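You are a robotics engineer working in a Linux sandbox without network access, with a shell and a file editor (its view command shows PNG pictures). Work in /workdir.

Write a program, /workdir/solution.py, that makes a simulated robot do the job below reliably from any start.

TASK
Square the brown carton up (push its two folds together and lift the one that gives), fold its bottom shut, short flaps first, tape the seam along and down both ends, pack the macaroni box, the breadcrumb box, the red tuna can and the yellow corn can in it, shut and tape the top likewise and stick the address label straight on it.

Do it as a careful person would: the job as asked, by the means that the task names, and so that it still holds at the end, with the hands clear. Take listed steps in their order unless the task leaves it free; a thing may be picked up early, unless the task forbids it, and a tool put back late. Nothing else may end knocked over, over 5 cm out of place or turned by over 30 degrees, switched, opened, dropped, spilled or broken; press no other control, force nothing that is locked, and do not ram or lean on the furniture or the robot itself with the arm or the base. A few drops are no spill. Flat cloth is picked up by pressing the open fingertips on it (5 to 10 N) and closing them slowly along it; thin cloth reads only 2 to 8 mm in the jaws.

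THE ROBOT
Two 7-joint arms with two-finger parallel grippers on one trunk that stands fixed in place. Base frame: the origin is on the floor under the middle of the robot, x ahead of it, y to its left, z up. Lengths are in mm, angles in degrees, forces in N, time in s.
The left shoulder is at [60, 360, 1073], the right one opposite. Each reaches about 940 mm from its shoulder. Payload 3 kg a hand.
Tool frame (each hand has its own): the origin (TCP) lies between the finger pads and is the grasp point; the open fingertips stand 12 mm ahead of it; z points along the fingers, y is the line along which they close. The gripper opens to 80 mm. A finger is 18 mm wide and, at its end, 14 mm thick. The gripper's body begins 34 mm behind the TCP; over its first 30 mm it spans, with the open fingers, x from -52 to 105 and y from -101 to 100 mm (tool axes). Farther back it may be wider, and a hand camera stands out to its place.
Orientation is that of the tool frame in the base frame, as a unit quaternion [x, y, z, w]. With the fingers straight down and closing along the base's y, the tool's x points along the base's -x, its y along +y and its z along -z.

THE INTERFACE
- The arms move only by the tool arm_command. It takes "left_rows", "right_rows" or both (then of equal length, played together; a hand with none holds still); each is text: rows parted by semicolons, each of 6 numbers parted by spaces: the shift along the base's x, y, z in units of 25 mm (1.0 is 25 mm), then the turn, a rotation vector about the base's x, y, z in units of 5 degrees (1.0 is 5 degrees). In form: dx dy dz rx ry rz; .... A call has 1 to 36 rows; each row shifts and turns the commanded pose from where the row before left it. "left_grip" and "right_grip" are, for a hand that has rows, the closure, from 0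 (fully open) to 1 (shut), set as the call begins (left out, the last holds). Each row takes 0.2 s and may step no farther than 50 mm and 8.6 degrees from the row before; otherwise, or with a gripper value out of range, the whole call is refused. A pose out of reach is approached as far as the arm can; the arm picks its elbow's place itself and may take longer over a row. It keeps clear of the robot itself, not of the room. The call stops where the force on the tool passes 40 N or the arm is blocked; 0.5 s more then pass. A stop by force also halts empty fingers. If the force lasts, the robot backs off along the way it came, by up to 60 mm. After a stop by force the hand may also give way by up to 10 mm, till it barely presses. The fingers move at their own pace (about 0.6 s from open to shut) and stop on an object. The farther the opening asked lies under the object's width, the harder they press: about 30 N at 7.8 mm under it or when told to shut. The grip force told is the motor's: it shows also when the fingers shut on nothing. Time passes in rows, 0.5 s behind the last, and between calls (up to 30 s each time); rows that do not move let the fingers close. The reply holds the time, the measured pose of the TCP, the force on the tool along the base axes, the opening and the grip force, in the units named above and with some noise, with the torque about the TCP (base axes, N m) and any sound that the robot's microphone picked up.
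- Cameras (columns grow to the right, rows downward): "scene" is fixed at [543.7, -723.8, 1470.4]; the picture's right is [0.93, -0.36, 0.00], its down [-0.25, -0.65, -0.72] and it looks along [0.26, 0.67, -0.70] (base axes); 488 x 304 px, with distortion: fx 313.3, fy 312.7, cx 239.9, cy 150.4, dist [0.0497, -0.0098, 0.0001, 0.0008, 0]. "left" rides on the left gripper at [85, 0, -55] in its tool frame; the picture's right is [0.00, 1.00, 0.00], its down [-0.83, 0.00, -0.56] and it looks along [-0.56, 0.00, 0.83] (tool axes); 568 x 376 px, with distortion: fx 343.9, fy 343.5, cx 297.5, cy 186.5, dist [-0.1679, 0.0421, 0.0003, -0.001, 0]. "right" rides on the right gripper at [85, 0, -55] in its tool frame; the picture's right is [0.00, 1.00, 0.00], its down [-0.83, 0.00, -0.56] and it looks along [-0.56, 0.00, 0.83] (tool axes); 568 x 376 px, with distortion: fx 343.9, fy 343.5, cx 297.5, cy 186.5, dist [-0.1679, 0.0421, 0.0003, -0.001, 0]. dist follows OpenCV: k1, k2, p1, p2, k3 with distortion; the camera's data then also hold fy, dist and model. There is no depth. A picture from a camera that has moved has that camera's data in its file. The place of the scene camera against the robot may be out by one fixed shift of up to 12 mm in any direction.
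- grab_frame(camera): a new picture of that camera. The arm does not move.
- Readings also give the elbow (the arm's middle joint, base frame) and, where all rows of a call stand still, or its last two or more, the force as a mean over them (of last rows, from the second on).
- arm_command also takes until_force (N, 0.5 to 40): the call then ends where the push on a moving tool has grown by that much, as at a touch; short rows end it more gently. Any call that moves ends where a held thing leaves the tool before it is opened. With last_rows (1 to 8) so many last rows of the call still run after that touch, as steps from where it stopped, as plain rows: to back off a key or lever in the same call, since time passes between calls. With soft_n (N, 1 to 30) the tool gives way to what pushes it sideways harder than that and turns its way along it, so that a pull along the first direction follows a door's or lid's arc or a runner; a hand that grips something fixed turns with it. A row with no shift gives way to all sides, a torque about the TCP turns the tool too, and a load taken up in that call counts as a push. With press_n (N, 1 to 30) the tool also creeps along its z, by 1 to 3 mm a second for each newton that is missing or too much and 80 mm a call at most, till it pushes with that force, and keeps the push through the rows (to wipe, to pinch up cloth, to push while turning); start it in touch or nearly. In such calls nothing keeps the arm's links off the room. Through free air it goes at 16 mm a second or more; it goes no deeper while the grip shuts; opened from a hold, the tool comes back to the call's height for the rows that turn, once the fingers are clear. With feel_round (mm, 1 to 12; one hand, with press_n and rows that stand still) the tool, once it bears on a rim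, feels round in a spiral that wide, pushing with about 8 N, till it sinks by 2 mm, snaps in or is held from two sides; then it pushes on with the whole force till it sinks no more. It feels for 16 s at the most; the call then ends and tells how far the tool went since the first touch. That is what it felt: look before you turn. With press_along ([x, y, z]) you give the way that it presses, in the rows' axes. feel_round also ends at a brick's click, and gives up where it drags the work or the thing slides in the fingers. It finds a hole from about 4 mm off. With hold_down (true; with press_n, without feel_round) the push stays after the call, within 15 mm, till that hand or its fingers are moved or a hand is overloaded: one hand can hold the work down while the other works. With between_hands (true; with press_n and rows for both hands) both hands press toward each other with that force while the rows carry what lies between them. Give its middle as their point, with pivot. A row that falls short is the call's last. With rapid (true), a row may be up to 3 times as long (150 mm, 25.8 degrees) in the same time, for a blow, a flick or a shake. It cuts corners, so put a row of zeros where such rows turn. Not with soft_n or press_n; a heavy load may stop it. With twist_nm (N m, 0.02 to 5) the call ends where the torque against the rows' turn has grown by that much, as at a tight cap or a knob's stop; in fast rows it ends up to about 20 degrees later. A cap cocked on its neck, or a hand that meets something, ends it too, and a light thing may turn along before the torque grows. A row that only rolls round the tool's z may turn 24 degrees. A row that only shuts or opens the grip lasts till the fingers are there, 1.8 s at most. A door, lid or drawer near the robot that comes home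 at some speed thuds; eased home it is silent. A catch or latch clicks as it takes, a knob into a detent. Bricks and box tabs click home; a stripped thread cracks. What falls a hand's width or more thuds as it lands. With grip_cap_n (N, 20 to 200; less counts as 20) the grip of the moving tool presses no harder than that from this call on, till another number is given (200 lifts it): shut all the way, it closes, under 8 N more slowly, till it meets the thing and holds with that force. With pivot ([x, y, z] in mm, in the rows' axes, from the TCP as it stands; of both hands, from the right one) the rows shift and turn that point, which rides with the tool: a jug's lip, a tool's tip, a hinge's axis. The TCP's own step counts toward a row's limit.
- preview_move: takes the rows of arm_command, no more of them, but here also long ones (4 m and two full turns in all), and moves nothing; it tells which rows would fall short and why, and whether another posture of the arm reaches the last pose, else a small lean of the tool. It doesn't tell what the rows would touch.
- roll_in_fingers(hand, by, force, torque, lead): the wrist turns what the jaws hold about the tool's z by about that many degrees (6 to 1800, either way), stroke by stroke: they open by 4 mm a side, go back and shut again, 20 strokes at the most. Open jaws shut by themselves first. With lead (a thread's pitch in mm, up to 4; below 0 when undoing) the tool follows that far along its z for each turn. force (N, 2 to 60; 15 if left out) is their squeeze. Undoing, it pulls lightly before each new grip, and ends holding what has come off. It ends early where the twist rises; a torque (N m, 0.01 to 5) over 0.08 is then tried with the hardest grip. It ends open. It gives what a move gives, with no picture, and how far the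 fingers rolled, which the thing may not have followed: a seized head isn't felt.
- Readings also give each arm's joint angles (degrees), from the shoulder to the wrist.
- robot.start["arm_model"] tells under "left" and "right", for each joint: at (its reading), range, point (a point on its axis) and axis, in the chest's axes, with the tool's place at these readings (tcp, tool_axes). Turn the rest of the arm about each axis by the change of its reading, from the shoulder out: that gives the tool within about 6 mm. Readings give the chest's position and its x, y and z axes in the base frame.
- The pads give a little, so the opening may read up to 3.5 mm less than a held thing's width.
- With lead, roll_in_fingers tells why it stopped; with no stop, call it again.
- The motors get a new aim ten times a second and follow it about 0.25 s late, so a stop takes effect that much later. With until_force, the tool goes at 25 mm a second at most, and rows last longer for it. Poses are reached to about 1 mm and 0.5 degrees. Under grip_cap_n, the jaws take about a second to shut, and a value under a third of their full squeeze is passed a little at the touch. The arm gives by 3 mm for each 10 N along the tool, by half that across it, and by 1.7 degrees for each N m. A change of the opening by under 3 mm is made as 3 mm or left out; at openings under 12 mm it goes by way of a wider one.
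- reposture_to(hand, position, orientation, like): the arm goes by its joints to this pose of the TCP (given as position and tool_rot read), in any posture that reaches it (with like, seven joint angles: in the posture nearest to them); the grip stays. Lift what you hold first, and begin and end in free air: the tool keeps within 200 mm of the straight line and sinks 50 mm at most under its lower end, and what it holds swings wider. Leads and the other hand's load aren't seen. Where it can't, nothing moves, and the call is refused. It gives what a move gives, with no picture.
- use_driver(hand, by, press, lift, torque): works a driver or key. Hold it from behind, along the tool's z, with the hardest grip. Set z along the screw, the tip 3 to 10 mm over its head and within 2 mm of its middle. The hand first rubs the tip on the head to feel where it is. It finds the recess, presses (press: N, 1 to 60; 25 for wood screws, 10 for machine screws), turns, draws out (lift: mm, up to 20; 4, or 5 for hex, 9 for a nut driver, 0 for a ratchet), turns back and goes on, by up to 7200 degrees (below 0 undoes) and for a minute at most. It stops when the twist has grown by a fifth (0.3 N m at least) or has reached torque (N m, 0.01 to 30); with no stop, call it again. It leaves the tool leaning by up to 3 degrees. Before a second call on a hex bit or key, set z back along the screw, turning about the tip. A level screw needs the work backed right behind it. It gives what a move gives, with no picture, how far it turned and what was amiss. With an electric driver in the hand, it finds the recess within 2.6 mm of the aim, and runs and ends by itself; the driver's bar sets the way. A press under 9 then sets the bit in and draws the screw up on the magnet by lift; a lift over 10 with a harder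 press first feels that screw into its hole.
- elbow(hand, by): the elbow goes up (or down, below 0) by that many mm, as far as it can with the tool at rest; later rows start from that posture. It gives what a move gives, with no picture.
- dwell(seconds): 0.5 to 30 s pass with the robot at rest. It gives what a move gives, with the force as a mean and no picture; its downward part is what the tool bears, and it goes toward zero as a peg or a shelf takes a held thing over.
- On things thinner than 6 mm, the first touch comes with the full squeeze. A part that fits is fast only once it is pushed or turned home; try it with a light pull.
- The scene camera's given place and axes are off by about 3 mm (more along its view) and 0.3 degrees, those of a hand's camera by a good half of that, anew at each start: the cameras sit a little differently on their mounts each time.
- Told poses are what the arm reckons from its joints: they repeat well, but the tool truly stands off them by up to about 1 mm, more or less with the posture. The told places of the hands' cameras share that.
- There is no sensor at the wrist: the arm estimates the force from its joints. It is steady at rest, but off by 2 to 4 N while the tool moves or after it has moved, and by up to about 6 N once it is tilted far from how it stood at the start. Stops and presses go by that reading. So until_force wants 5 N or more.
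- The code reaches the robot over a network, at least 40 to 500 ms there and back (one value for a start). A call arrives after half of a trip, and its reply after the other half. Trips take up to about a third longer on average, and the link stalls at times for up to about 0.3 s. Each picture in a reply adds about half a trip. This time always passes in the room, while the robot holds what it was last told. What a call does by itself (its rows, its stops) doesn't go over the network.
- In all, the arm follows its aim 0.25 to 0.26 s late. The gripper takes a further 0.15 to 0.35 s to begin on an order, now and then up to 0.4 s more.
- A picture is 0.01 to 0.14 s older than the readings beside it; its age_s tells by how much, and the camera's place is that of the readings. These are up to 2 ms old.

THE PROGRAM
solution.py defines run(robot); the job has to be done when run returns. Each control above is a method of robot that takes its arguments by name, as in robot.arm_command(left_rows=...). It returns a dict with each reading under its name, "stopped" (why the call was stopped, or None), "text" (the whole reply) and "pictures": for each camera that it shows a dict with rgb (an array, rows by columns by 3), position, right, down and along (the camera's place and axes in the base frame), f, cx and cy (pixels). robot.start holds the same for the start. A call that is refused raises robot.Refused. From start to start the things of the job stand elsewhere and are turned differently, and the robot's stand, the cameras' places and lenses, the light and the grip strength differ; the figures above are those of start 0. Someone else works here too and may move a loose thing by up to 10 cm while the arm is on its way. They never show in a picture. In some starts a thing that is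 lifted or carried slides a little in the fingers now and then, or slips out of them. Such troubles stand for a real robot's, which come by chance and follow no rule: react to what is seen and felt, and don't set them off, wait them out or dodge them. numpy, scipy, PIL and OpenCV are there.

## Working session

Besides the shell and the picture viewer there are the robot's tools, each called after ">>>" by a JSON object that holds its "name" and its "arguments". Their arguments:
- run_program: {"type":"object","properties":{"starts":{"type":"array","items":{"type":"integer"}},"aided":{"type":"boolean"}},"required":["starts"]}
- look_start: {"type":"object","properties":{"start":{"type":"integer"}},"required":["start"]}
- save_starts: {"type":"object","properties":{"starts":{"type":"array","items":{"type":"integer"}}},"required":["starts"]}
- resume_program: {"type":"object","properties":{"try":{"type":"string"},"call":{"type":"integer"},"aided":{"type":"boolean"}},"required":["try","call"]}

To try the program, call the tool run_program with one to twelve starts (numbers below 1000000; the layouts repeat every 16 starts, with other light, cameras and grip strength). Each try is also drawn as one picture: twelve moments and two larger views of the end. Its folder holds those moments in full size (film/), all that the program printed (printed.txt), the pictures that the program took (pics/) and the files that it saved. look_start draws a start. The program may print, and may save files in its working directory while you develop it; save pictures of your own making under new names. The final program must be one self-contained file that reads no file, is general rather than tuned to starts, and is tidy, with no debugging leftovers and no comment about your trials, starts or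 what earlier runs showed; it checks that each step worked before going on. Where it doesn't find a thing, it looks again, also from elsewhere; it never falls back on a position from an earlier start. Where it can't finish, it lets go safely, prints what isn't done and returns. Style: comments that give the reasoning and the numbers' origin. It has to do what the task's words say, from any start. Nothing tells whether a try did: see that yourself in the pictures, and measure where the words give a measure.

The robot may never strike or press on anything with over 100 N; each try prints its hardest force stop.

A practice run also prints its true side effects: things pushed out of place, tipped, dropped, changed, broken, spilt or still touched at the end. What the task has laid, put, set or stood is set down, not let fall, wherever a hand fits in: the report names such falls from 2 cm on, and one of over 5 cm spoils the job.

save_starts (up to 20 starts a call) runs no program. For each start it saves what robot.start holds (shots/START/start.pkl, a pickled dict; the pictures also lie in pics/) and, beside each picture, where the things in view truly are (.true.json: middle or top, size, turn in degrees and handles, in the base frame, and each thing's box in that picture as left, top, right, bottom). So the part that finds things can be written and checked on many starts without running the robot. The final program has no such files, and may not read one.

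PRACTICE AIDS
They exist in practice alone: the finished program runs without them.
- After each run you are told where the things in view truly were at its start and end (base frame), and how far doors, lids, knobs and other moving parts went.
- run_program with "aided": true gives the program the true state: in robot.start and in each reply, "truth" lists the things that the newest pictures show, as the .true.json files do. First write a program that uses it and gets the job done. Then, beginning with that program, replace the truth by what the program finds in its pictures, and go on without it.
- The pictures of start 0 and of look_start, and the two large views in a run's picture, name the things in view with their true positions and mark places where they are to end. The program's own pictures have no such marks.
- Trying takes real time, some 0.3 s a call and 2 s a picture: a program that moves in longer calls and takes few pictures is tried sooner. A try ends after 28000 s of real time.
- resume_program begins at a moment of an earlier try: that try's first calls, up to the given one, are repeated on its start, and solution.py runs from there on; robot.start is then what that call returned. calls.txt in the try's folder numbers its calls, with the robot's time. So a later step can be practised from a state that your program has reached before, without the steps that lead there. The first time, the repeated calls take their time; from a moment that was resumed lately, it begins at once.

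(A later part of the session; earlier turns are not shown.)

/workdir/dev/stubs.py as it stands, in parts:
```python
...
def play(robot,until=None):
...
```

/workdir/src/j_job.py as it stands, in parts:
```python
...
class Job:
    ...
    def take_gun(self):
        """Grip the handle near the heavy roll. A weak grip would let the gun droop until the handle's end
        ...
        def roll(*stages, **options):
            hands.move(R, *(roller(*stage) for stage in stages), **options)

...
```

```bash
cd /workdir; sed -n 610,880p src/j_job.py; cat src/z_main.py
```

```text
        hands = self.hands
        for _ in range(3):
            # Seen square-on, the two ends show best where they are.
            self.check_carton(90, 90, [R], sides=(90, 75, 45))
            holding = hands.aim[L]
            self.take_gun()
            hands.move(L, holding)          # any stop on the way has ended its push
            with suppress(Slipped):
                with suppress(Stopped):
                    self.run_gun()
                hands.put(R, hands.holds[R][1], self.safe_height(), 60)
                hands.shift(R, 150 * Z)
            hands.move(L, shifted(hands.aim[L], 85 * Z), from_side(self.carton, L, -10, 130, 85, 22), step=20)
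            with suppress(NotSeen):
                views = self.check_carton(90, 90)
                self.travel_alone(R, self.carton.tip((LENGTH / 2 + 55, 0, 45), 0, 20))
                views.append(self.look(R))
                hands.travel({R: self.view(R, self.carton.point(-LENGTH / 2, 0, -20), 0, 55, 250)}, self.safe_height())
                if shows_tape(views + [self.look(R)], self.carton):
                    return
            self.shut_again()
        raise Trouble('the tape would not go on')

    def take_gun(self):
        """Grip the handle near the heavy roll. A weak grip would let the gun droop until the handle's end
        meets the camera, so the hand leans that far from the start."""
        hands = self.hands

        def on_handle(gun, up, lean=GUN_LEAN):
            return gun.point(GUN_GRIP, 0, up), leaning(gun.yaw + 180, lean)

        for _ in range(4):
            self.gun = self.close_in(R, see_gun, self.gun, lambda gun: on_handle(gun, 100, 0))
            hands.move(R, on_handle(self.gun, 40), gap=60)
            with suppress(Slipped):
                if hands.take_hold(R, on_handle(self.gun, 0), 22):
                    return hands.move(R, on_handle(self.gun, 150), step=25)
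            hands.grip(R, 60)
        raise Trouble('could not take hold of the tape gun')

    def run_gun(self):
        """Run the gun's roller (12 mm in radius) up the far end, along the seam and down the near end. The
        strip breaks off half way down a wall, 52 mm from the rim, so it begins and ends just short of that."""
        hands, carton = self.hands, self.carton

        def roller(x, up, tilt, twist=0):
            """The handle is tilted up from the level toward the robot; the hand is twisted on by itself.
            The roller is 236 mm ahead of the handle's middle and 34 mm to its side."""
            gun = carton.rot @ turn(Y, tilt - 90) @ leaning(90, 90)
            return (carton.point(x, 0, up) - gun @ vec(GUN_GRIP - 236, -34, 0),
                    gun @ turn(Z, twist) @ turn(Y, GUN_LEAN))

        def roll(*stages, **options):
            hands.move(R, *(roller(*stage) for stage in stages), **options)

        hands.travel({R: roller(160, 45, 80)}, self.safe_height())
        roll((140, -42, 86), step=30)
        # The tape needs 3.5 N to stick, at which the handle pries weak jaws open. They bear more the farther
        # they are pried, so the hand keeps twisting all the way up the wall.
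        hands.heard = ''
        roll((125, -42, 86), (118, -42, 86), (118, -42, 86, 9), step=5, swing=3)
        roll((118, 3, 86, 12), (116, 16, 86, 6), (102, 15, 86), (90, 12, 84), (70, 12, 80), step=6, swing=3)
        if 'rip' not in hands.heard:
            return roll((75, 40, 80), (160, 60, 80))
        # The tape now holds the far end, and the left hand makes way for the gun.
        hands.move(L, from_side(carton, L, -70, 0, 30, 40, yaw=40), from_side(carton, L, -50, 60, 30, 22),
                   from_side(carton, L, -10, 55, 20, 22), gap=80)
        hands.move(L, from_side(carton, L, -10, 55, -8, 22), step=6)
        roll((-20, 11, 70), (-104, 10, 45), step=12)
        # Round the near corner the roller keeps its distance, or it would stay on top. Then the handle is
        # laid nearly level, so that the wall pushes along it and pries less.
        roll(*((-111 - 21 * sind(a), 1 + 10 * cosd(a), 45 - a / 10) for a in (20, 45, 70, 90)),
             (-131, -7, 35), (-119, -11, 28), (-119, -15, 10), (-119, -45, 10), step=6, swing=4)
        # Drawn away, the tape tears off. The handle rises again, or the wrist would come too near the shoulder.
        roll((-135, -45, 35), (-160, -45, 55), (-205, -35, 65), (-205, 100, 70), step=20)

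    def stand_upright(self):
        half = vec(LENGTH / 2 + CARD, WIDTH / 2 + CARD, (UPENDED_RIM + CARD - TABLE) / 2)
        between = self.work.moved(-25, 0, 0)
        self.quarter_turn(self.carton.moved(0, 0, TABLE - UPENDED_RIM), half, (-30, 60), -55, between)
        self.quarter_turn(between, half[::-1], (-3, 42), -90, self.work)
        self.carton = self.work.moved(0, 0, UPRIGHT_RIM - TABLE)

    # Packing

    def open_top(self):
        self.check_carton(0, 0)
        self.spread_long_flaps(85)

    def place_open_carton(self, goal):
        """Bring the open carton to the goal, unless it is seen there already."""
        self.drag_carton(goal, -45, 0)
        self.things.update(open_carton(self.carton))

    def packing_grasp(self, name, thing, rim, spare=0):
        """A grasp that holds the thing the way that it has to be held inside the carton, or None."""
        hand, lean, depth, along, aside = HOLDS[name]
        cameras = range(0, 360, 15) if thing.cylinder else (thing.yaw, thing.yaw + 180)
        carton = open_carton(rim).values()
        for roll in (0,) if spare else (0, -4, 4, -8, 8):
            for camera in sorted(cameras, key=lambda camera: abs(wrapped(camera + 90 * SIDE[hand]))):
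                grasp = camera, lean, roll, depth, along
                if self.fits(hand, thing.grasp(*grasp), thing.size[1] + 16 + spare, [name, 'flat'], aside, carton):
                    return grasp

    def take(self, name):
        """Take a thing for packing. Where it can't be held that way it is moved to a better place first,
        and if it has got close to the carton, the carton makes way for that."""
        hand, aside = HOLDS[name][0], HOLDS[name][-1]
        for _ in range(3):
            if self.pick(hand, name, lambda: self.packing_grasp(name, self.things[name], self.carton), aside):
                return
            home, spots = self.carton, self.good_spots(name)
            if 0 < SIDE[hand] * (self.things[name].origin[1] - home.origin[1]) < 200:
                aside_places = (home.moved(0, -SIDE[hand] * by, 0) for by in (120, 90, 60, 30))
                self.place_open_carton(next((place for place in aside_places if self.clearance(
                    open_carton(place)['carton'].outline(), open_carton(place)) > 10), home))
            self.shift_goods(hand, name, spots)
            self.place_open_carton(home)
        raise Trouble('found no way to take the ' + name)

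    def pack(self, name, y, lay, colour, height, least):
        """Take a thing, bring it in at this y and lay it down. It counts as packed when at least so many
        square mm of its colour show inside, at the height of its top."""
        hands, (hand, lean) = self.hands, HOLDS[name][:2]

        def at(x, up, roll=0):
            """By the fingertips' x and height in the carton, and their roll toward its far end."""
            return self.carton.tip((x, y, up), -90 * SIDE[hand], lean, SIDE[hand] * roll)

        for _ in range(3):
            self.place_open_carton(self.carton)
            self.take(name)
            with suppress(Slipped):
                # The hand's body is only 18 mm shorter than the carton, so it goes in rolled, one end after
                # the other, each well clear of its flap's edge.
                hands.travel({hand: at(14, 125, 12)}, self.safe_height())
                hands.move(hand, at(14, 70, 12), step=20)
                if hands.meets(hand, at(14, 45, 12), at(3, 35, 12), at(3, 5, 12), at(0, -10, 0)):
                    hands.move(hand, at(14, 125, 12), step=15)
                    self.let_go()
                    continue
                lay(at)
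            up = hands.aim[hand][0][2] - at(0, 0)[0][2]
            if up < 125:
                hands.move(hand, at(0, max(up, -10)), at(0, 130), step=15)
            self.travel_alone(hand, self.view(hand, self.carton.point(0, 0, -60), 90 * SIDE[hand], 0, 300))
            if area_inside(self.look(hand), self.carton, colour, height) > least:
                del self.things[name]
                return
            self.things[name] = self.from_above(see_goods, name)
        raise Trouble('the %s did not get into the carton' % name)

    def pack_macaroni(self):
        """The hand only reaches the carton's middle, and its camera needs it to lean. Rolled, it stands
        the box on an edge farther along, so that it comes to lie on the inner flap; the opening fingers
        then push it to the far end."""
        hands = self.hands

        def lay(at):
            hands.meets(R, at(12, -40, 12), at(23, -56, 22), force=12)
            hands.grip(R, 80)
            hands.move(R, at(20, -45, 18), at(0, -40, 0), step=8)
            hands.move(R, at(-10, -48, -8), gap=0, step=4)
            hands.meets(R, at(-10, -66, -8), at(0, -68, 0), force=12)
            hands.grip(R, 80)
            hands.grip(R, 60)

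        self.pack(MACARONI, 30, lay, 'blue', 44, 1500)

    def pack_breadcrumbs(self):
        def lay(at):
            self.hands.meets(R, at(-3, -77), force=12)
            self.hands.grip(R, 62)

        self.pack(BREADCRUMBS, 30, lay, 'orange', 34, 800)

    def pack_can(self, name, y, least):
        """The cans go on the breadcrumb box; lower down, the hand could not set them side by side. Each
        lid shows as 2400 square mm of grey."""
        top = SIZES[BREADCRUMBS][2] + SIZES[name][2]

        def lay(at):
            self.hands.meets(L, at(-3, top - WALL - 12), force=12)
            self.hands.grip(L, 68)

        self.pack(name, y - 5 * sind(HOLDS[name][1]), lay, 'grey', top, least)

    def pack_tuna(self):
        self.pack_can(TUNA, -27, 1200)

    def pack_corn(self):
        self.pack_can(CORN, 37, 3400)

    def shut_top(self):
        """The goods now weigh the carton down, so one hand can crease the short flaps in turn."""
        hands = self.hands
        self.check_carton(-45, 0)

        def push(end, angle, off=CARD):
            out, up = on_flap(angle, 60, off)
            roll = np.interp(angle, [0, 45], [-10, 0]) if end > 0 else 0      # adds to the reach
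            return self.carton.tip((end * (LENGTH / 2 + out + 14), -5, up - CARD), 90, 35, roll, edge=-1)

        self.travel_alone(R, shifted(push(1, 0, 12), 40 * Z), gap=0)
        for end in (1, -1):
            hands.move(R, shifted(push(end, 0, 12), 40 * Z), push(end, 0, 12))
            hands.move(R, *(push(end, angle) for angle in range(0, 111, 5)), step=10)
            hands.wait(15)
            hands.move(R, *(push(end, angle, 10) for angle in range(100, 30, -12)), shifted(push(end, 30, 10), 45 * Z))
        self.check_carton(-45, 75)
        self.shut_long_flaps(-57)

    # The label

    def stick_label(self):
        """Lay the label along the seam on the left half of the top, and measure how it lies."""
        for _ in range(3):
            self.lay_label(self.carton.moved(0, 35, CARD))
            views = self.check_carton(90, 90)
            with suppress(NotSeen):
                label = see_label(views, self.carton.moved(-LABEL[0] / 2, 35, 0))
                if np.linalg.norm(label.point(LABEL[0] / 2, 0, 0) - self.carton.origin) < 70:
                    askew = wrapped(label.yaw - self.carton.yaw, 180)
                    if abs(askew) > 5:
                        raise Trouble('it lies %.0f degrees askew' % askew)
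                    return
        raise Trouble('the label did not come off its feeder')

    def lay_label(self, top):
        """Pinch the label's free end, peel it off, and lay it down with its middle on top."""
        hands = self.hands

        def pinch(frame, x, up):
            """The jaws one over the other, pointing 42 degrees down: the body then clears the table."""
            return frame.tip((x, 0, up), 90, 0, -48)

        def swung(angle, radius):
            """Round the label's far edge, which touches first and stays put."""
            return pinch(top, LABEL[0] / 2 - radius * cosd(angle), radius * sind(angle))

        def dab(x, up, out=0):
            return from_side(top, R, x, out, up, 38)

        hands.travel({R: self.park(R)}, self.safe_height())
        self.label = self.close_in(L, see_label, self.label,
                                   lambda label: self.view(L, label.point(50, 0, 0), label.yaw, 38, 200))
        hands.travel({L: pinch(self.label, -20, 10)}, UPRIGHT_RIM + 100, gaps={L: 40})
        hands.move(L, pinch(self.label, 15, 2), step=10)
        # The pinch tilts the stiff free end into line with the fingers, so the hand rises as they shut.
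        hands.grip(L, 18)
        hands.move(L, pinch(self.label, 19, 20), step=4)
        hands.grip(L, 0)
        hands.move(L, pinch(self.label, -5, 42), step=6)
        hands.move(L, pinch(self.label, -85, 100), step=10)
        hands.travel({L: swung(52, 115)}, UPRIGHT_RIM + 130)
        hands.move(L, swung(52, 104), swung(40, 103.5), swung(25, 102.5), swung(11, 99), step=5)
        # The right fingertips press the far end on, so that the label stays when the left ones slide off it.
        # 24 mm off its middle, the hands' bodies pass each other.
        hands.travel({R: dab(42, 25, 24)}, UPRIGHT_RIM + 120, gaps={R: 0})
        hands.move(R, dab(42, -5, 24), step=6)
        hands.grip(L, 12)
        hands.move(L, backed(hands.aim[L], 30), step=3)
        hands.move(L, backed(hands.aim[L], 90))
        hands.travel({L: self.park(L)}, UPRIGHT_RIM + 120)
        for last, x in ((42, 0), (0, -40)):
            hands.move(R, dab(last, 40), dab(x, 40))
            hands.move(R, dab(x, -5), step=8)
        hands.move(R, dab(-40, 40))
def run(robot):
    job = Job(robot)
    steps = job.steps()
    for done, (name, step) in enumerate(steps):
        try:
            step()
        except (Trouble, robot.Refused) as trouble:
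            job.let_go()
            print('Could not %s: %s.' % (name, trouble))
            print('Not done: %s.' % '; '.join(name for name, _ in steps[done:]))
            return
    print('The carton is packed, taped and labelled.')
```

```bash
cd /workdir; cat src/a_base.py
```

```text
from contextlib import suppress
from itertools import chain, islice, product

import cv2
import numpy as np
from scipy.spatial.transform import Rotation

X, Y, Z = np.eye(3)
L, R = 'left', 'right'
SIDE = {L: 1, R: -1}
CAMERA = np.array([85, 0, -55.0])       # in the tool's axes
SHOULDER = {h: np.array([60, 360 * SIDE[h], 1073.0]) for h in (L, R)}


def vec(*a):
    return np.array(a, float)


def unit(v):
    v = np.asarray(v, float)
    return v / np.linalg.norm(v)


def sind(a):
    return np.sin(np.radians(a))


def cosd(a):
    return np.cos(np.radians(a))


def heading(a):
    """The level unit vector at a degrees from the base's x."""
    return vec(cosd(a), sind(a), 0)


def azimuth(v):
    return np.degrees(np.arctan2(v[1], v[0]))


def wrapped(a, period=360):
    return (a + period / 2) % period - period / 2


def turn(axis, degrees):
    return Rotation.from_rotvec(unit(axis) * np.radians(degrees)).as_matrix()


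def turn_between(a, b):
    """The rotation vector, in degrees, that takes orientation a to b."""
    return np.degrees(Rotation.from_matrix(b @ a.T).as_rotvec())


def leaning(camera, lean=0, roll=0):
    """The tool pointing down, with its camera on the side of this azimuth.

    lean swings the fingers toward the camera's side, which raises the camera; roll then turns the tool
    about that level direction, which raises one finger over the other.
    """
    x = heading(camera)
    y = np.cross(-Z, x)
    return turn(x, roll) @ turn(y, lean) @ np.column_stack([x, y, -Z])


def backed(pose, by):
    """The pose drawn back along the fingers."""
    return pose[0] - by * pose[1][:, 2], pose[1]


def shifted(pose, by):
    return pose[0] + by, pose[1]


class Frame:
    """Upright axes at some place."""

    def __init__(self, origin, yaw=0.0):
        self.origin, self.yaw, self.rot = np.array(origin, float), yaw, turn(Z, yaw)

    def point(self, x, y, z):
        return self.origin + self.rot @ vec(x, y, z)

    def moved(self, x, y, z, yaw=0):
        return Frame(self.point(x, y, z), self.yaw + yaw)

    def tip(self, point, camera, lean=0, roll=0, edge=0):
        """The pose with the fingertips at this point: their middle, or their edge toward (1) or away
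        from (-1) the camera. They stand 12 mm ahead of the TCP and are 18 mm wide."""
        rot = leaning(self.yaw + camera, lean, roll)
        return self.point(*point) - 12 * rot[:, 2] - 9 * edge * rot[:, 0], rot


class Trouble(Exception):
    """A step could not be done."""


class Stopped(Trouble):
    """The robot ended a move early."""


class Slipped(Trouble):
    """A thing has left the fingers."""


class Arm:
    """Kinematics of one arm, from the model that the robot gives."""

    def __init__(self, start, hand):
        model = start['arm_model'][hand]
        chest = np.array(start['chest position'])
        self.at = np.array(model['at'], float)
        self.low, self.high = (np.array(model['range'], float) + [4, -4]).T
        self.low[3] = max(self.low[3], 30)      # short of the stretched elbow
        self.points = np.array(model['point']) + chest
        self.axes = np.array([unit(a) for a in model['axis']])
        self.tcp = np.array(model['tcp']) + chest
        self.rot = Rotation.from_matrix(np.array(model['tool_axes']).T).as_matrix()

    def forward(self, q):
        steps = Rotation.from_rotvec(self.axes * np.radians(q - self.at)[:, None]).as_matrix()
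        rot, shift, points, axes = np.eye(3), np.zeros(3), [], []
        for point, axis, step in zip(self.points, self.axes, steps):
            points.append(rot @ point + shift)
            axes.append(rot @ axis)
            shift = shift + rot @ (point - step @ point)
            rot = rot @ step
        return rot @ self.tcp + shift, rot @ self.rot, np.array(points), np.array(axes)

    def solve(self, p, rot, q):
        """Joint angles for a pose, searched from q, and how far (mm) they miss it."""
        q = np.clip(np.array(q, float), self.low, self.high)
        for _ in range(40):
            here, here_rot, points, axes = self.forward(q)
            error = np.r_[(p - here) / 300, np.radians(turn_between(here_rot, rot))]
            if np.linalg.norm(error) < 1e-3:
                break
            jacobian = np.vstack([np.cross(axes, here - points).T / 300, axes.T])
            free = np.ones(7)
            for _ in range(3):
                j = jacobian * free
                dq = np.degrees(j.T @ np.linalg.solve(j @ j.T + 1e-3 * np.eye(6), error))
                held = ((q <= self.low) & (dq < 0)) | ((q >= self.high) & (dq > 0))
                if not held.any():
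                    break
                free[held] = 0
            q = np.clip(q + dq * min(1, 20 / max(1e-9, abs(dq).max())), self.low, self.high)
        return q, 300 * np.linalg.norm(error)


class Hands:
    """The robot, commanded by absolute poses instead of rows."""

    def __init__(self, robot):
        self.robot = robot
        self.last = robot.start
        self.arms = {h: Arm(robot.start, h) for h in (L, R)}
        self.aim = {h: self.pose(h) for h in (L, R)}
        self.holds = {}             # by hand: the width of what it holds, and the pose in which it took it
        self.heard = ''

    def call(self, name, **arguments):
        reply = getattr(self.robot, name)(**arguments)
        if 'left_position' in reply:
            self.last = reply
        self.heard += ' '.join(line for line in reply['text'].split('\n') if line.startswith('heard'))
        return reply

    def pose(self, hand):
        rot = Rotation.from_quat(self.last[hand + '_tool_rot']).as_matrix()
        return np.array(self.last[hand + '_position'], float), rot

    def force(self, hand):
        return np.array(self.last[hand + '_contact_force'], float)

    def gap(self, hand):
        return self.last[hand + '_finger_gap']

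    def joints(self, hand):
        return np.array(self.last[hand + '_joint angles'], float)

    def follow(self, ways, step=45, swing=8, gaps=None, **options):
        """Play lists of poses, {hand: [(position, orientation), ...]}, together.

        step (mm) and swing (degrees) are the most per row of 0.2 s.
        """
        rows, ends = {h: [] for h in ways}, {h: [] for h in ways}
        at = {h: self.aim[h] for h in ways}
        for i in range(max(len(way) for way in ways.values())):
            legs = {}
            for h, way in ways.items():
                p, rot = way[min(i, len(way) - 1)]
                legs[h] = (p - at[h][0], turn_between(at[h][1], rot))
            n = max(max(np.linalg.norm(d) / step, np.linalg.norm(r) / swing) for d, r in legs.values())
            n = max(1, int(np.ceil(n - 1e-6)))
            for h, (d, r) in legs.items():
                for _ in range(n):
                    rows[h].append(' '.join('%.4f' % v for v in np.r_[d / n / 25, r / n / 5]))
                    at[h] = (at[h][0] + d / n, Rotation.from_rotvec(np.radians(r / n)).as_matrix() @ at[h][1])
                    ends[h].append(at[h])
        for h, gap in (gaps or {}).items():
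            options[h + '_grip'] = 1 - gap / 80
            self.holds.pop(h, None)
        count = len(next(iter(rows.values())))
        for first in range(0, count, 36):
            reply = self.call('arm_command', **{h + '_rows': '; '.join(rows[h][first:first + 36]) for h in ways},
                              **options)
            for h in ways:
                self.aim[h] = ends[h][min(first + 36, count) - 1]
            # 40 N, the most that the arm pushes with, bend it by less than this.
            short = any(np.linalg.norm(self.pose(h)[0] - self.aim[h][0]) > 25 or
                        np.linalg.norm(turn_between(self.pose(h)[1], self.aim[h][1])) > 10 for h in ways)
            empty = [h for h, (width, _) in self.holds.items() if self.gap(h) < width - 8]
            if reply['stopped'] or short or empty:
                self.settle((L, R) if reply['stopped'] else ways)       # a stop also ends the other hand's push
                if empty:
                    del self.holds[empty[0]]
                    raise Slipped('it slipped out of the fingers')
                raise Stopped(reply['stopped'] or 'a pose was out of reach')

    def settle(self, hands):
        """Count the next rows from where the hands are, so that small errors don't add up."""
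        for h in hands:
            self.aim[h] = self.pose(h)

    def move(self, hand, *poses, gap=None, **options):
        self.follow({hand: poses}, gaps=None if gap is None else {hand: gap}, **options)

    def shift(self, hand, by, **options):
        self.move(hand, shifted(self.aim[hand], by), **options)

    def meets(self, hand, *poses, force=10, **options):
        """Move slowly, and tell whether the hand met something on the way and stopped there."""
        try:
            self.move(hand, *poses, until_force=force, **options)
        except Stopped:
            return True
        return False

    def grip(self, hand, gap, **options):
        self.shift(hand, np.zeros(3), gap=gap, **options)
        return self.gap(hand)

    def take_hold(self, hand, pose, width):
        """Go the last bit to a grasp and shut the fingers. Tell whether they hold a thing this wide."""
        if self.meets(hand, pose) or not -5 < self.grip(hand, 0) - width < width / 5:
            return False
        self.holds[hand] = width, pose
        return True

    def put(self, hand, pose, over, gap):
        """Carry what the hand holds to this pose, lower it until it stands, and open the fingers."""
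        self.travel({hand: shifted(pose, 25 * Z)}, over)
        self.meets(hand, pose, force=7)
        self.grip(hand, gap)

    def wait(self, seconds):
        self.call('dwell', seconds=seconds)

    def travel(self, goals, over, gaps=None):
        """Take hands through free air to poses: up to the height over, across, and down.

        The last joint can't go all round, so the tool's turn about the vertical is counted out in full
        instead of being taken the shortest way.
        """
        spans = {}
        for h, (p, rot) in goals.items():
            here, here_rot = self.aim[h]
            spans[h] = (self.unwound(h, here, here_rot, 180 + SIDE[h] * self.joints(h)[6]),
                        self.unwound(h, p, rot, 180 - SIDE[h] * 45))
        count = 1 + int(max(np.linalg.norm(b - a) for a, b in spans.values()) / 8)
        ways = {}
        for h, (a, b) in spans.items():
            first, last = (self.raised(h, pose, over) for pose in (self.aim[h], goals[h]))
            ways[h] = []
            for t in np.linspace(0, 1, count + 1):
                *swing, camera = a + t * (b - a)
                rot = Rotation.from_rotvec(np.radians([*swing, 0])).as_matrix() @ leaning(camera)
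                ways[h].append((first + t * (last - first), rot))
            ways[h].append(goals[h])
        self.follow(ways, step=48, swing=8.4, gaps=gaps)
        self.settle(goals)

    def raised(self, hand, pose, height):
        """The place at this height over a pose, drawn in toward the shoulder where the arm is too short."""
        p, rot = pose
        if p[2] >= height:
            return p
        places = [vec(p[0], p[1], height) - by * heading(azimuth(p - SHOULDER[hand])) for by in range(0, 100, 15)]
        return next((place for place in places if self.reaches(hand, (place, rot))), places[0])

    def unwound(self, hand, p, rot, near):
        """The fingers' swing from straight down (about x and y) and the camera's azimuth, the latter
        within half a turn of near, which is counted from the direction in which the arm reaches."""
        axis = np.cross(-Z, rot[:, 2])
        sine = np.linalg.norm(axis)
        swing = axis / max(sine, 1e-9) * np.arctan2(sine, -rot[2, 2])
        camera = azimuth(Rotation.from_rotvec(-swing).apply(rot[:, 0]))
        near += azimuth(p - SHOULDER[hand])
        return vec(*np.degrees(swing[:2]), near + wrapped(camera - near))

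    def posture(self, hand, pose):
        """Joint angles for a pose with the elbow up, and how far they miss it."""
        p, rot = pose
        reach = azimuth(p - SHOULDER[hand])
        last = SIDE[hand] * (self.unwound(hand, p, rot, 180 - SIDE[hand] * 45)[2] - reach - 180)
        return self.arms[hand].solve(p, rot, vec(-SIDE[hand] * reach, 50, 0, 80, 0, 50, last))

    def reaches(self, hand, pose):
        return self.posture(hand, pose)[1] < 1

    def unwind(self, hand):
        """With the upper arm upright, joints 1 and 3 can wind up against each other until one of them
        meets its end. This undoes that; the hand has to be high in free air."""
        if abs(self.joints(hand)[2]) > 35:
            p, rot = self.aim[hand]
            self.call('reposture_to', hand=hand, position=p.tolist(),
                      orientation=Rotation.from_matrix(rot).as_quat().tolist(),
                      like=self.posture(hand, (p, rot))[0].tolist())
            self.settle([hand])
```

```bash
cd /workdir; ls runs | tail -15; grep '^G' runs/057*/log.txt; cat dev/hooks.py | head -120; cat dev/p.py; cat dev/s
```

```text
050_start16
051_start9
052_start9
053_start9
054_start1
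054_start10
054_start13
054_start14
054_start21
054_start4
054_start8
054_start9
055_start10
056_start10
057_start21
G (140, -42, 86) roller [141.   1. -45.] pry 0 g22.0 F [-0. -0. -2.] 668.0 
G (118, -42, 86) roller [124.   0. -45.] pry 0 g22.0 F [ 4.  1. -4.] 668.0 
G (118, -42, 86, 9) roller [125.   1. -47.] pry 9 g25.1 F [ 4.  1. -4.] 668.0  rip
G (118, 3, 86, 12) roller [126.   1.  -1.] pry 12 g26.3 F [ 5.  2. -5.] 668.0  rip
G (116, 16, 86, 6) roller [114.   3.  11.] pry 5 g23.7 F [ 3.  2. -3.] 668.0  rip
G (102, 15, 86) roller [119.   2.   8.] pry 5 g23.4 F [ 4.  0. -1.] 668.0 
G (90, 12, 84) roller [119.   3.   5.] pry 7 g24.5 F [ 4.  0. -0.] 668.0 
G (70, 12, 80) roller [116.   4.  11.] pry 12 g26.0 F [6. 2. 2.] 668.0 
G (-20, 11, 70) roller [-20.   3.   1.] pry -1 g22.0 F [ 0.  1. -4.] None  snap, thud, thud
G (-104, 10, 45) roller [-99.   2.   1.] pry -0 g22.0 F [ 1.  1. -4.] None 
G (-118, 10, 43.0) roller [-112.    2.    1.] pry -0 g22.0 F [ 1. -1. -3.] None 
G (-126, 8, 40.5) roller [-121.    3.   -1.] pry -0 g22.0 F [ 1.  0. -4.] None 
G (-131, 4, 38.0) roller [-126.    2.   -4.] pry -0 g22.0 F [ 1. -0. -4.] None 
G (-132, 1, 36.0) roller [-127.    2.   -8.] pry -1 g22.0 F [ 0.  2. -3.] None 
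G (-131, -7, 35) roller [-126.    3.  -15.] pry -0 g22.0 F [ 0.  1. -3.] None 
G (-119, -11, 28) roller [-113.    2.  -19.] pry -1 g22.0 F [-0. -2. -4.] None 
G (-119, -15, 10) roller [-111.    3.  -18.] pry 0 g22.0 F [ 1.  0. -2.] None 
G (-119, -45, 10) roller [-111.    2.  -48.] pry -0 g22.0 F [-1.  0. -2.] None 
G (-135, -45, 35) roller [-128.    2.  -50.] pry 0 g22.0 F [-0.  1. -4.] None 
G (-160, -45, 55) roller [-155.    3.  -53.] pry 0 g22.0 F [ 0.  1. -2.] None 

import pickle as _pk, time as _time
np.set_printoptions(precision=1, suppress=True, linewidth=220)
_log=open('log.txt','w'); _T0=_time.time()
def log(*a): print(*a,file=_log,flush=True)
Hands.n=0; Hands.quiet=False
_call=Hands.call
def _c(s,name,**k):
    r=_call(s,name,**k); s.n+=1
    if name=='grab_frame': log(f'#{s.n} pic {k["camera"]}'); s.shot=r
    elif name!='arm_command' and 'left_position' in r and 'hand' in k: show(s,k['hand'],name)
    return r
Hands.call=_c
def show(s,h,tag=''):
    l=s.last
    import re
    txt=[x for x in l['text'].split('\n') if not re.match(r'(left|right)_[a-z_ ]+:|chest |t:|stops so far|(left|right) joints allow',x)]
    log(f"#{s.n} t{l['t']:.0f} {h[0]} {tag}",' '.join('%.1f'%v for v in l[h+'_position']),'F',' '.join('%.1f'%v for v in l[h+'_contact_force']),'T',' '.join('%.2f'%v for v in l[h+'_wrist_torque']),'g%.1f'%l[h+'_finger_gap'],'q',' '.join('%d'%x for x in l[h+'_joint angles']),' | '.join(txt).replace('the force on the tool changed by as much as was asked; the commanded pose now lies on the row\'s line, as far along as the tool got','UF')[:400])
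_f=Hands.follow
def _fo(s,ways,**k):
    import sys
    f=sys._getframe(1); where=''
    while f and not where:
        if type(f.f_locals.get('self')).__name__=='Job': where='%s:%d'%(f.f_code.co_name[:9],f.f_lineno)
        f=f.f_back
    try: return _f(s,ways,**k)
    finally:
        for h,w in ways.items():
            p,rot=s.pose(h); show(s,h,where+' e%.1f/%.1f'%(np.linalg.norm(p-w[-1][0]),np.linalg.norm(turn_between(rot,w[-1][1]))))
Hands.follow=_fo
def truth(s,*keys):
    o=[]
    for t in s.shot.get('truth',[]):
        n=t['name']
        if any(k in n for k in keys or ['']) and 'inside' not in n:
            n=n.replace('brown carton ','').replace(' flap','').replace('bottom','b').replace(' top',' t').replace(' wall',' W')
            o.append(f"{n} {t['now']:.0f}" + (f"@{[int(x) for x in t['centre']]}" if ' W' in n else '') if 'now' in t else f"{n} {[int(x) for x in t['centre']]} y{t['yaw']:.0f} t{t['tilt']}")
    if o: log('   TRUTH','; '.join(sorted(o)))
def pic(s,cam,*keys):
    p=s.look(cam); truth(s,*(keys or ['carton'])); return p
def mark(s,name,state=None):
    log('MARK',name,'call',s.n,'real %.0f'%(_time.time()-_T0))
    _pk.dump((s.n,s.aim,state),open('ck_%s.pkl'%name,'wb'))
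def restore(s):
    s.n,s.aim,state=_pk.loads(_CK); return state
def tv(s,name):
    for t in s.last.get('truth',[]):
        if t['name']=='brown carton '+name or t['name']==name: return t
def run(robot): play(robot)
#!/bin/bash
# s run [from-pattern] : short log
f=$(ls -d /workdir/runs/$1*)/log.txt
grep -v TRUTH $f | grep -v '^ ' | sed 's/ T [-0-9. ]* g/ g/; s/ q [-0-9 ]*/ /; s/  */ /g; s/\.[0-9] / /g' | cut -c1-${W:-150}
```

```bash
cd /workdir; sed -i 's/^FAR=.*/FAR=(118, 3, 86, 12), (117, 14, 86, 9), (116, 23, 86, 4), (104, 23, 86), (98, 14, 85), (70, 12, 80)/' dev/j6.py; dev/b j6.py 54_21 s6; cat dev/stubs.py
```

```text
054_start21 MARK s6 call 124 real 466

# ---- logging of sight against truth
TRUTH={}
def _tr(s):
    TRUTH.clear()
    for t in s.last.get('truth',[]): TRUTH[t['name']]=t
_look=Job.look
def _lk(j,cam):
    v=_look(j,cam)
    for t in j.hands.shot.get('truth',[]): TRUTH[t['name']]=dict(t,n=j.hands.n)
    TRUTH['n']={'n':j.hands.n}
    truth(j.hands,'carton',' box',' can','gun','label')
    return v
Job.look=_lk
TN={MACARONI:'macaroni box',BREADCRUMBS:'breadcrumb box',TUNA:'red tuna can',CORN:'yellow corn can'}
def _t(n):
    t=TRUTH.get(n); return t if t and t['n']>=TRUTH['n']['n']-1 else None
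def t_flat(views,guess=None):
    t=_t('brown carton'); return t and Frame((t['centre'][0],t['centre'][1],TABLE),t['yaw']+90).moved(0,-75,0)
def t_goods(views,name,guess=None):
    t=_t(TN[name]); return t and Frame(vec(*t['centre'])-Z*SIZES[name][2]/2,t['yaw'])
def t_gun(views,guess=None):
    t=_t('red tape gun'); return t and Frame(t['handles'][0],t['yaw'])
def t_label(views,guess=None):
    t=_t('address label'); return t and Frame(t['centre'],t['yaw']+90).moved(-57,0,0)
def t_carton(views,guess,*a):
    t,b=_t('brown carton'),_t('brown carton back wall')
    return t and b and Frame((vec(*t['centre'])+b['centre'])/2*(1,1,0)+guess.origin*Z,t['yaw'])
t_tube=t_carton
_LAST=[None]; _bf=best_fit
def best_fit(*a,**k):
    _LAST[0]=_bf(*a,**k); return _LAST[0]
def _wrap(n):
    o=globals()['see_'+n]
    def w(views,*a):
        tag='SEE %s %s'%(n,a[0][:4] if n=='goods' else '')
        try: f=o(views,*a)
        except NotSeen as e: log(tag,'NOT',e); raise
        t=globals()['t_'+n](views,*a); l=_LAST[0]
        log(tag,f.origin,'y%.1f'%f.yaw,l.extras if len(l.extras) else '','q%.2f/%.2f/%d'%(l.edged,l.filled,l.points),'ERR %s %.1f'%(f.origin-t.origin,0 if getattr(f,'cylinder',0) else wrapped(f.yaw-t.yaw,180)) if t else '')
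        return f
    globals()['see_'+n]=w
for _n in ('flat','goods','gun','label','carton','tube'): _wrap(_n)

def play(robot,until=None):
    import sys,types
    m=sys.modules['jobmod']=types.ModuleType('jobmod')
    for k in (Frame,Block,Eyes): k.__module__='jobmod'; setattr(m,k.__name__,k)
    job=Job(robot); first=0
    if _CK:
        first,state=restore(job.hands); job.__dict__.update(_pk.loads(state))
    for i,(name,step) in enumerate(job.steps()):
        if i<first: continue
        log('STEP',i,name)
        try: step()
        except Exception as e:
            import traceback; log(traceback.format_exc()[-1200:]); print('FAILED',name,e)
            for c in (L,R,'scene'): robot.grab_frame(camera=c)
            break
        mark(job.hands,'s%d'%(i+1),(i+1,_pk.dumps({k:v for k,v in job.__dict__.items() if k!='hands'})))
        if i==until: break
    return job
def play0(robot):
    import sys,types
    m=sys.modules['jobmod']=types.ModuleType('jobmod')
    for k in (Frame,Block,Eyes): k.__module__='jobmod'; setattr(m,k.__name__,k)
    job=Job(robot); first,state=restore(job.hands); job.__dict__.update(_pk.loads(state)); return job
```

>>> {"name": "resume_program", "arguments": {"try": "054_start21", "call": 132, "aided": true}}

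```text
start 21: the program ran to its end; ended at 380 s after 45 calls; force stops 0; side effects: kit carton back bottom is still touched; kit tape gun is still touched; picture: runs/058_start21/film.png
truly, at the start (base frame, mm): brown carton middle [723.0, -225.0, 752.0], turned -90.0 degrees; macaroni box middle [919.0, -110.0, 770.0], turned 51.0 degrees; brown carton inside top [678.0, -225.0, 828.0], turned -90.0 degrees; breadcrumb box middle [939.0, -292.0, 767.0], turned -68.0 degrees; red tuna can middle [752.0, 11.0, 769.0], turned -93.0 degrees; yellow corn can middle [634.0, 60.0, 771.0], turned 133.0 degrees; address label middle [848.0, 45.0, 825.0], turned -90.0 degrees; label feeder middle [874.0, 45.0, 787.0], turned -90.0 degrees; brown carton back bottom flap middle [634.0, -375.0, 761.0], turned to 0.0 degrees (shut 90.0, open 0.0); brown carton front bottom flap middle [634.0, -225.0, 752.0], turned to 0.0 degrees (shut 90.0, open 0.0); brown carton left bottom flap middle [638.0, -190.0, 758.0], turned to 0.0 degrees (shut 90.0, open 0.0); brown carton back wall middle [723.0, -375.0, 761.0], turned to 178.0 degrees (shut 90.0, open 0.0); brown carton left wall middle [723.0, -190.0, 758.0], turned to 2.0 degrees (shut 90.0, open 0.0)
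truly, at the end (base frame, mm): brown carton middle [672.0, -257.0, 876.0], turned 3.0 degrees; macaroni box middle [829.0, -320.0, 804.0], turned 91.0 degrees; brown carton inside top [667.0, -181.0, 921.0], turned 3.0 degrees; breadcrumb box middle [826.0, -319.0, 767.0], turned 90.0 degrees; red tuna can middle [719.0, 63.0, 769.0], turned -123.0 degrees; yellow corn can middle [634.0, 60.0, 771.0], turned 133.0 degrees; address label middle [848.0, 45.0, 825.0], turned -90.0 degrees; brown carton back bottom flap middle [671.0, -142.0, 927.0], turned to 90.3 degrees (shut 90.0, open 0.0); brown carton back wall middle [669.0, -104.0, 876.0], turned to 92.6 degrees (shut 90.0, open 0.0); red tape gun middle [471.0, -192.0, 1018.0], turned -1.0 degrees; brown carton left bottom flap middle [597.0, -186.0, 923.0], turned to 90.0 degrees (shut 90.0, open 0.0); brown carton front bottom flap middle [669.0, -219.0, 927.0], turned to 90.2 degrees (shut 90.0, open 0.0); brown carton right bottom flap middle [744.0, -174.0, 923.0], turned to 90.0 degrees (shut 90.0, open 0.0); brown carton left wall middle [559.0, -187.0, 876.0], turned to 87.4 degrees (shut 90.0, open 0.0); brown carton right wall middle [782.0, -174.0, 876.0], turned to 87.4 degrees (shut 90.0, open 0.0); brown carton left top flap middle [559.0, -187.0, 791.0], turned to -0.0 degrees (shut 90.0, open 0.0)
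truly, parts that move: brown carton back bottom flap turns from 90 (shut) to 0 (open) degrees: 0 at the start, 0 to 90.4 on the way, 90.3 at the end; brown carton front bottom flap turns from 90 (shut) to 0 (open) degrees: 0 at the start, 0 to 90.3 on the way, 90.2 at the end; brown carton left bottom flap turns from 90 (shut) to 0 (open) degrees: 0 at the start, 0 to 90.1 on the way, 90 at the end; brown carton back wall turns from 90 (shut) to 0 (open) degrees: 178 at the start, 92.6 to 178 on the way, 92.6 at the end; brown carton left wall turns from 90 (shut) to 0 (open) degrees: 2 at the start, 2 to 87.4 on the way, 87.4 at the end; brown carton right bottom flap turns from 90 (shut) to 0 (open) degrees: 90 at the start, 90 to 90 on the way, 90 at the end; brown carton left top flap turns from 90 (shut) to 0 (open) degrees: -0 at the start, -0 to -0 on the way, -0 at the end; brown carton front top flap turns from 90 (shut) to 0 (open) degrees: 1.9 at the start, 1.7 to 2.5 on the way, 2.5 at the end
```

```bash
cd /workdir; grep '^G' runs/058*/log.txt; ls runs/058*/pics | tail -3
```

```text
G (140, -42, 86) roller [138.   1. -44.] pry -0 g22.0 F [-0. -0. -2.] 668.0 
G (118, -42, 86) roller [124.  -0. -45.] pry 0 g22.1 F [ 4.  1. -4.] 668.0 
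G (118, -42, 86, 9) roller [124.  -0. -47.] pry 9 g25.3 F [ 3. -0. -4.] 668.0  rip
G (118, 3, 86, 12) roller [124.   1.  -1.] pry 12 g26.3 F [ 5.  2. -5.] 668.0  rip
G (117, 14, 86, 9) roller [117.   2.   9.] pry 9 g25.1 F [ 3.  2. -3.] 668.0 
G (116, 23, 86, 4) roller [104.   1.  17.] pry 0 g22.0 F [ 1.  1. -3.] 668.0 
G (104, 23, 86) roller [104.  -0.  16.] pry 0 g22.0 F [ 0.  0. -2.] 668.0 
G (98, 14, 85) roller [100.   2.  12.] pry 0 g22.0 F [1. 1. 9.] 668.0  rip
G (70, 12, 80) roller [75.  2. 12.] pry 0 g22.0 F [ 4.  1. 13.] 668.0  rip
G (-20, 11, 70) roller [-2.  1. 12.] pry 4 g23.2 F [1. 1. 7.] 668.0  rip, rip
G (-104, 10, 45) roller [-89.   1.  13.] pry 4 g23.1 F [0. 0. 2.] 668.0  rip, rip, rip
G (-118, 10, 43.0) roller [-105.   -0.   12.] pry 4 g23.1 F [ 2. -1.  1.] 668.0  rip
G (-126, 8, 40.5) roller [-112.   -0.   11.] pry 3 g23.0 F [-0. -1.  2.] 668.0 
G (-131, 4, 38.0) roller [-134.    1.   -7.] pry -2 g22.4 F [ 1. -0. -4.] 668.0 
G (-132, 1, 36.0) roller [-133.   -0.   -8.] pry -2 g22.4 F [ 1.  0. -4.] 668.0 
G (-131, -7, 35) roller [-132.   -1.  -17.] pry -2 g22.4 F [ 0.  1. -2.] 668.0 
G (-119, -11, 28) roller [-127.    1.  -28.] pry -5 g23.4 F [-2.  0. -2.] 668.0 
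G (-119, -15, 10) roller [-125.    1.  -42.] pry -8 g24.5 F [-2.  0. -1.] 669.0  rip
G (-119, -45, 10) roller [-125.    1.  -73.] pry -8 g24.5 F [-4.  0. -1.] 669.0 
G (-135, -45, 35) roller [-145.    1.  -63.] pry -6 g24.1 F [-0.  0. -4.] 669.0 
G (-160, -45, 55) roller [-172.    1.  -58.] pry -5 g23.5 F [-1.  2. -3.] 669.0 
209_scene.png
211_scene.json
211_scene.png
```

```bash
cd /workdir; python3 - <<'E'
p='src/j_job.py'; s=open(p).read()
old="""        roll((118, 3, 86, 12), (116, 16, 86, 6), (102, 15, 86), (90, 12, 84), (70, 12, 80), step=6, swing=3)
"""
new="""        # They would not push the roller over the far corner either, so it passes high and comes down behind it.
        roll((118, 3, 86, 12), (117, 14, 86, 9), (116, 23, 86, 4), (105, 23, 86), (100, 14, 85), (70, 12, 80),
             step=6, swing=3)
"""
assert old in s; s=s.replace(old,new)
old="""            holding = hands.aim[L]
            self.take_gun()
"""
new="""            holding = hands.aim[L]
            self.take_gun()
"""
open(p,'w').write(s)
E
cat > dev/k1.py <<'E'
def run(robot): play(robot,6)
E
dev/b k1.py 54_21 s6; grep -n "" runs/054_start21/calls.txt | sed -n 120,134p | cut -c1-120
```

```text
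054_start21 MARK s6 call 124 real 466
120:120 302.5 s arm_command
121:121 304.7 s arm_command
122:122 306.7 s arm_command
123:123 310.4 s arm_command
124:124 313.4 s arm_command
125:125 319.4 s arm_command
126:126 319.6 s grab_frame
127:127 323.9 s arm_command
128:128 324.0 s grab_frame
129:129 325.6 s arm_command
130:130 327.8 s arm_command
131:131 329.3 s arm_command
132:132 331.3 s arm_command
133:133 336.8 s arm_command
134:134 338.0 s arm_command
```

>>> {"name": "resume_program", "arguments": {"try": "054_start21", "call": 124, "aided": true}}

```text
start 21: the program ran to its end; ended at 398 s after 30 calls; force stops 0; side effects: none; picture: runs/059_start21/film.png
truly, at the start (base frame, mm): brown carton middle [723.0, -225.0, 752.0], turned -90.0 degrees; macaroni box middle [919.0, -110.0, 770.0], turned 51.0 degrees; brown carton inside top [678.0, -225.0, 828.0], turned -90.0 degrees; breadcrumb box middle [939.0, -292.0, 767.0], turned -68.0 degrees; red tuna can middle [752.0, 11.0, 769.0], turned -93.0 degrees; yellow corn can middle [634.0, 60.0, 771.0], turned 133.0 degrees; address label middle [848.0, 45.0, 825.0], turned -90.0 degrees; label feeder middle [874.0, 45.0, 787.0], turned -90.0 degrees; brown carton back bottom flap middle [634.0, -375.0, 761.0], turned to 0.0 degrees (shut 90.0, open 0.0); brown carton front bottom flap middle [634.0, -225.0, 752.0], turned to 0.0 degrees (shut 90.0, open 0.0); brown carton left bottom flap middle [638.0, -190.0, 758.0], turned to 0.0 degrees (shut 90.0, open 0.0); brown carton back wall middle [723.0, -375.0, 761.0], turned to 178.0 degrees (shut 90.0, open 0.0); brown carton left wall middle [723.0, -190.0, 758.0], turned to 2.0 degrees (shut 90.0, open 0.0)
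truly, at the end (base frame, mm): brown carton middle [671.0, -257.0, 876.0], turned 3.0 degrees; macaroni box middle [829.0, -320.0, 804.0], turned 91.0 degrees; brown carton inside top [666.0, -180.0, 921.0], turned 3.0 degrees; breadcrumb box middle [826.0, -319.0, 767.0], turned 90.0 degrees; red tuna can middle [719.0, 63.0, 769.0], turned -123.0 degrees; yellow corn can middle [634.0, 60.0, 771.0], turned 133.0 degrees; address label middle [848.0, 45.0, 825.0], turned -90.0 degrees; brown carton left bottom flap middle [596.0, -186.0, 923.0], turned to 90.0 degrees (shut 90.0, open 0.0); brown carton left wall middle [558.0, -186.0, 876.0], turned to 87.4 degrees (shut 90.0, open 0.0); brown carton front bottom flap middle [669.0, -219.0, 927.0], turned to 90.2 degrees (shut 90.0, open 0.0); brown carton back bottom flap middle [671.0, -141.0, 927.0], turned to 90.3 degrees (shut 90.0, open 0.0); brown carton left top flap middle [558.0, -186.0, 792.0], turned to -0.0 degrees (shut 90.0, open 0.0); brown carton back wall middle [668.0, -103.0, 876.0], turned to 92.6 degrees (shut 90.0, open 0.0); brown carton right bottom flap middle [743.0, -174.0, 923.0], turned to 90.0 degrees (shut 90.0, open 0.0); brown carton front top flap middle [671.0, -256.0, 788.0], turned to 1.4 degrees (shut 90.0, open 0.0); brown carton back top flap middle [668.0, -103.0, 788.0], turned to 0.5 degrees (shut 90.0, open 0.0)
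truly, parts that move: brown carton back bottom flap turns from 90 (shut) to 0 (open) degrees: 0 at the start, -62.1 to 90.3 on the way, 90.3 at the end; brown carton front bottom flap turns from 90 (shut) to 0 (open) degrees: 0 at the start, -63.8 to 90.3 on the way, 90.2 at the end; brown carton left bottom flap turns from 90 (shut) to 0 (open) degrees: 0 at the start, 0 to 127.7 on the way, 90 at the end; brown carton back wall turns from 90 (shut) to 0 (open) degrees: 178 at the start, 45 to 178 on the way, 92.6 at the end; brown carton left wall turns from 90 (shut) to 0 (open) degrees: 2 at the start, 2 to 135 on the way, 87.4 at the end; brown carton back top flap turns from 90 (shut) to 0 (open) degrees: 0 at the start, -1.1 to 1.7 on the way, 0.5 at the end; brown carton left top flap turns from 90 (shut) to 0 (open) degrees: 0 at the start, 0 to 0 on the way, -0 at the end; brown carton front top flap turns from 90 (shut) to 0 (open) degrees: 0 at the start, 0 to 3.9 on the way, 1.4 at the end
```

```bash
cd /workdir; W=170 dev/s 059 | tail -32; ls runs/059*/pics | tail -14; cat dev/mont.py
```

```text
#128 pic right
SEE gun [ 653 -630 779. ] y9 [35.7] q0.95/1.00/194 ERR [-4 -0 0. ] -0.4
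#129 t326 r take_gun:1424 e0.3/0 709 -621 818 F 0 -0 -0 g60 
#130 t328 r take_gun:1426 e0.9/0 708 -620 778 F 0 -0 0 g60 
#131 t329 r take_gun:1426 e1.0/0 709 -621 778 F 0 -0 -0 g22 
#132 t332 r take_gun:1427 e0.7/0 708 -621 928 F -1 -0 -4 g22 
#133 t333 l tape:1397 e9.8/0 593 -174 942 F 0 0 16 g61 
#134 t338 r run_gun:1446 e1.6/0 831 -172 1153 F -0 0 -2 g22 
#135 t340 r run_gun:1447 e1.5/0 831 -171 1068 F 1 1 -3 g22 
#136 t342 r run_gun:1451 e2.1/1 810 -173 1067 F 4 1 -3 g25 heard: rip
#137 t347 r run_gun:1453 e6.9/0 742 -176 1129 F 1 0 10 g22 heard: rip, rip, rip
#138 t350 l run_gun:1458 e0.3/0 656 -118 959 F 0 0 2 g79 
#139 t352 l run_gun:1460 e9.2/0 656 -119 941 F -0 1 18 g79 
#140 t357 r run_gun:1461 e0.8/0 462 -191 1089 F -0 0 2 g23 heard: rip, rip, rip, rip
#141 t365 r run_gun:1464 e0.6/1 379 -195 946 F -3 -0 -1 g24 heard: rip, rip
#142 t368 r run_gun:1467 e1.7/0 434 -191 1208 F 1 1 -4 g22 heard: snap
#143 t373 r tape:1401 e2.4/0 707 -620 806 F 1 -1 -3 g22 
#144 t375 r tape:1401 e0.7/0 709 -620 778 F 0 -1 -1 g22 
#145 t376 r tape:1401 e0.7/0 709 -620 778 F -0 -0 1 g60 
#146 t378 r tape:1402 e0.4/0 708 -621 928 F -1 -0 -0 g60 
#147 t380 l tape:1403 e0.9/0 652 -43 1025 F 0 0 1 g79 
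#148 t386 l look_at_c:899 e0.9/0 534 -33 1188 F 0 -1 -0 g79 
#148 t386 r look_at_c:899 e0.8/0 534 -324 1188 F 0 0 0 g79 
#149 pic left
#150 pic right
SEE carton [ 668 -180 927. ] y3 [84 85 77 91 2.7] q0.95/0.99/421 ERR [-0 -0 0. ] 0.3
#151 t391 r travel_al:923 e0.7/0 829 -171 982 F 0 0 0 g79 
#151 t391 l travel_al:923 e1.2/0 520 163 1100 F 0 0 -0 g79 
#152 pic right
#153 t398 r tape:1408 e1.2/0 452 -187 1029 F -0 0 0 g79 
#154 pic right
MARK s7 call 154 real 371
158_right.json
158_right.png
161_right.json
161_right.png
185_left.json
185_left.png
186_right.json
186_right.png
188_right.json
188_right.png
190_right.json
190_right.png
#!/usr/bin/env python3
"""mont.py out cols scale files... (file may have :x0,y0,x1,y1 crop and :r rotate180)"""
import sys,cv2,numpy as np,os
out=sys.argv[1]; cols=int(sys.argv[2]); sc=float(sys.argv[3]); ims=[]
for a in sys.argv[4:]:
    parts=a.split(':'); im=cv2.imread(parts[0])
    for p in parts[1:]:
        if p=='r': im=im[::-1,::-1].copy()
        else:
            x0,y0,x1,y1=map(int,p.split(',')); im=im[y0:y1,x0:x1]
    im=cv2.resize(im,None,fx=sc,fy=sc,interpolation=cv2.INTER_CUBIC if sc>1 else cv2.INTER_AREA)
    cv2.putText(im,os.path.basename(parts[0])[:-4],(3,14),0,0.5,(0,255,255),1)
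    ims.append(im)
H=max(i.shape[0] for i in ims); W=max(i.shape[1] for i in ims)
rows=(len(ims)+cols-1)//cols
M=np.zeros((rows*H,cols*W,3),np.uint8)
for k,im in enumerate(ims): M[k//cols*H:k//cols*H+im.shape[0],k%cols*W:k%cols*W+im.shape[1]]=im
cv2.imwrite(out,M)
```

```bash
cd /workdir; d=runs/059_start21/pics; python3 dev/mont.py /tmp/m.png 2 1 $d/185_left.png $d/186_right.png $d/188_right.png $d/190_right.png
```

```text
(no output)
```

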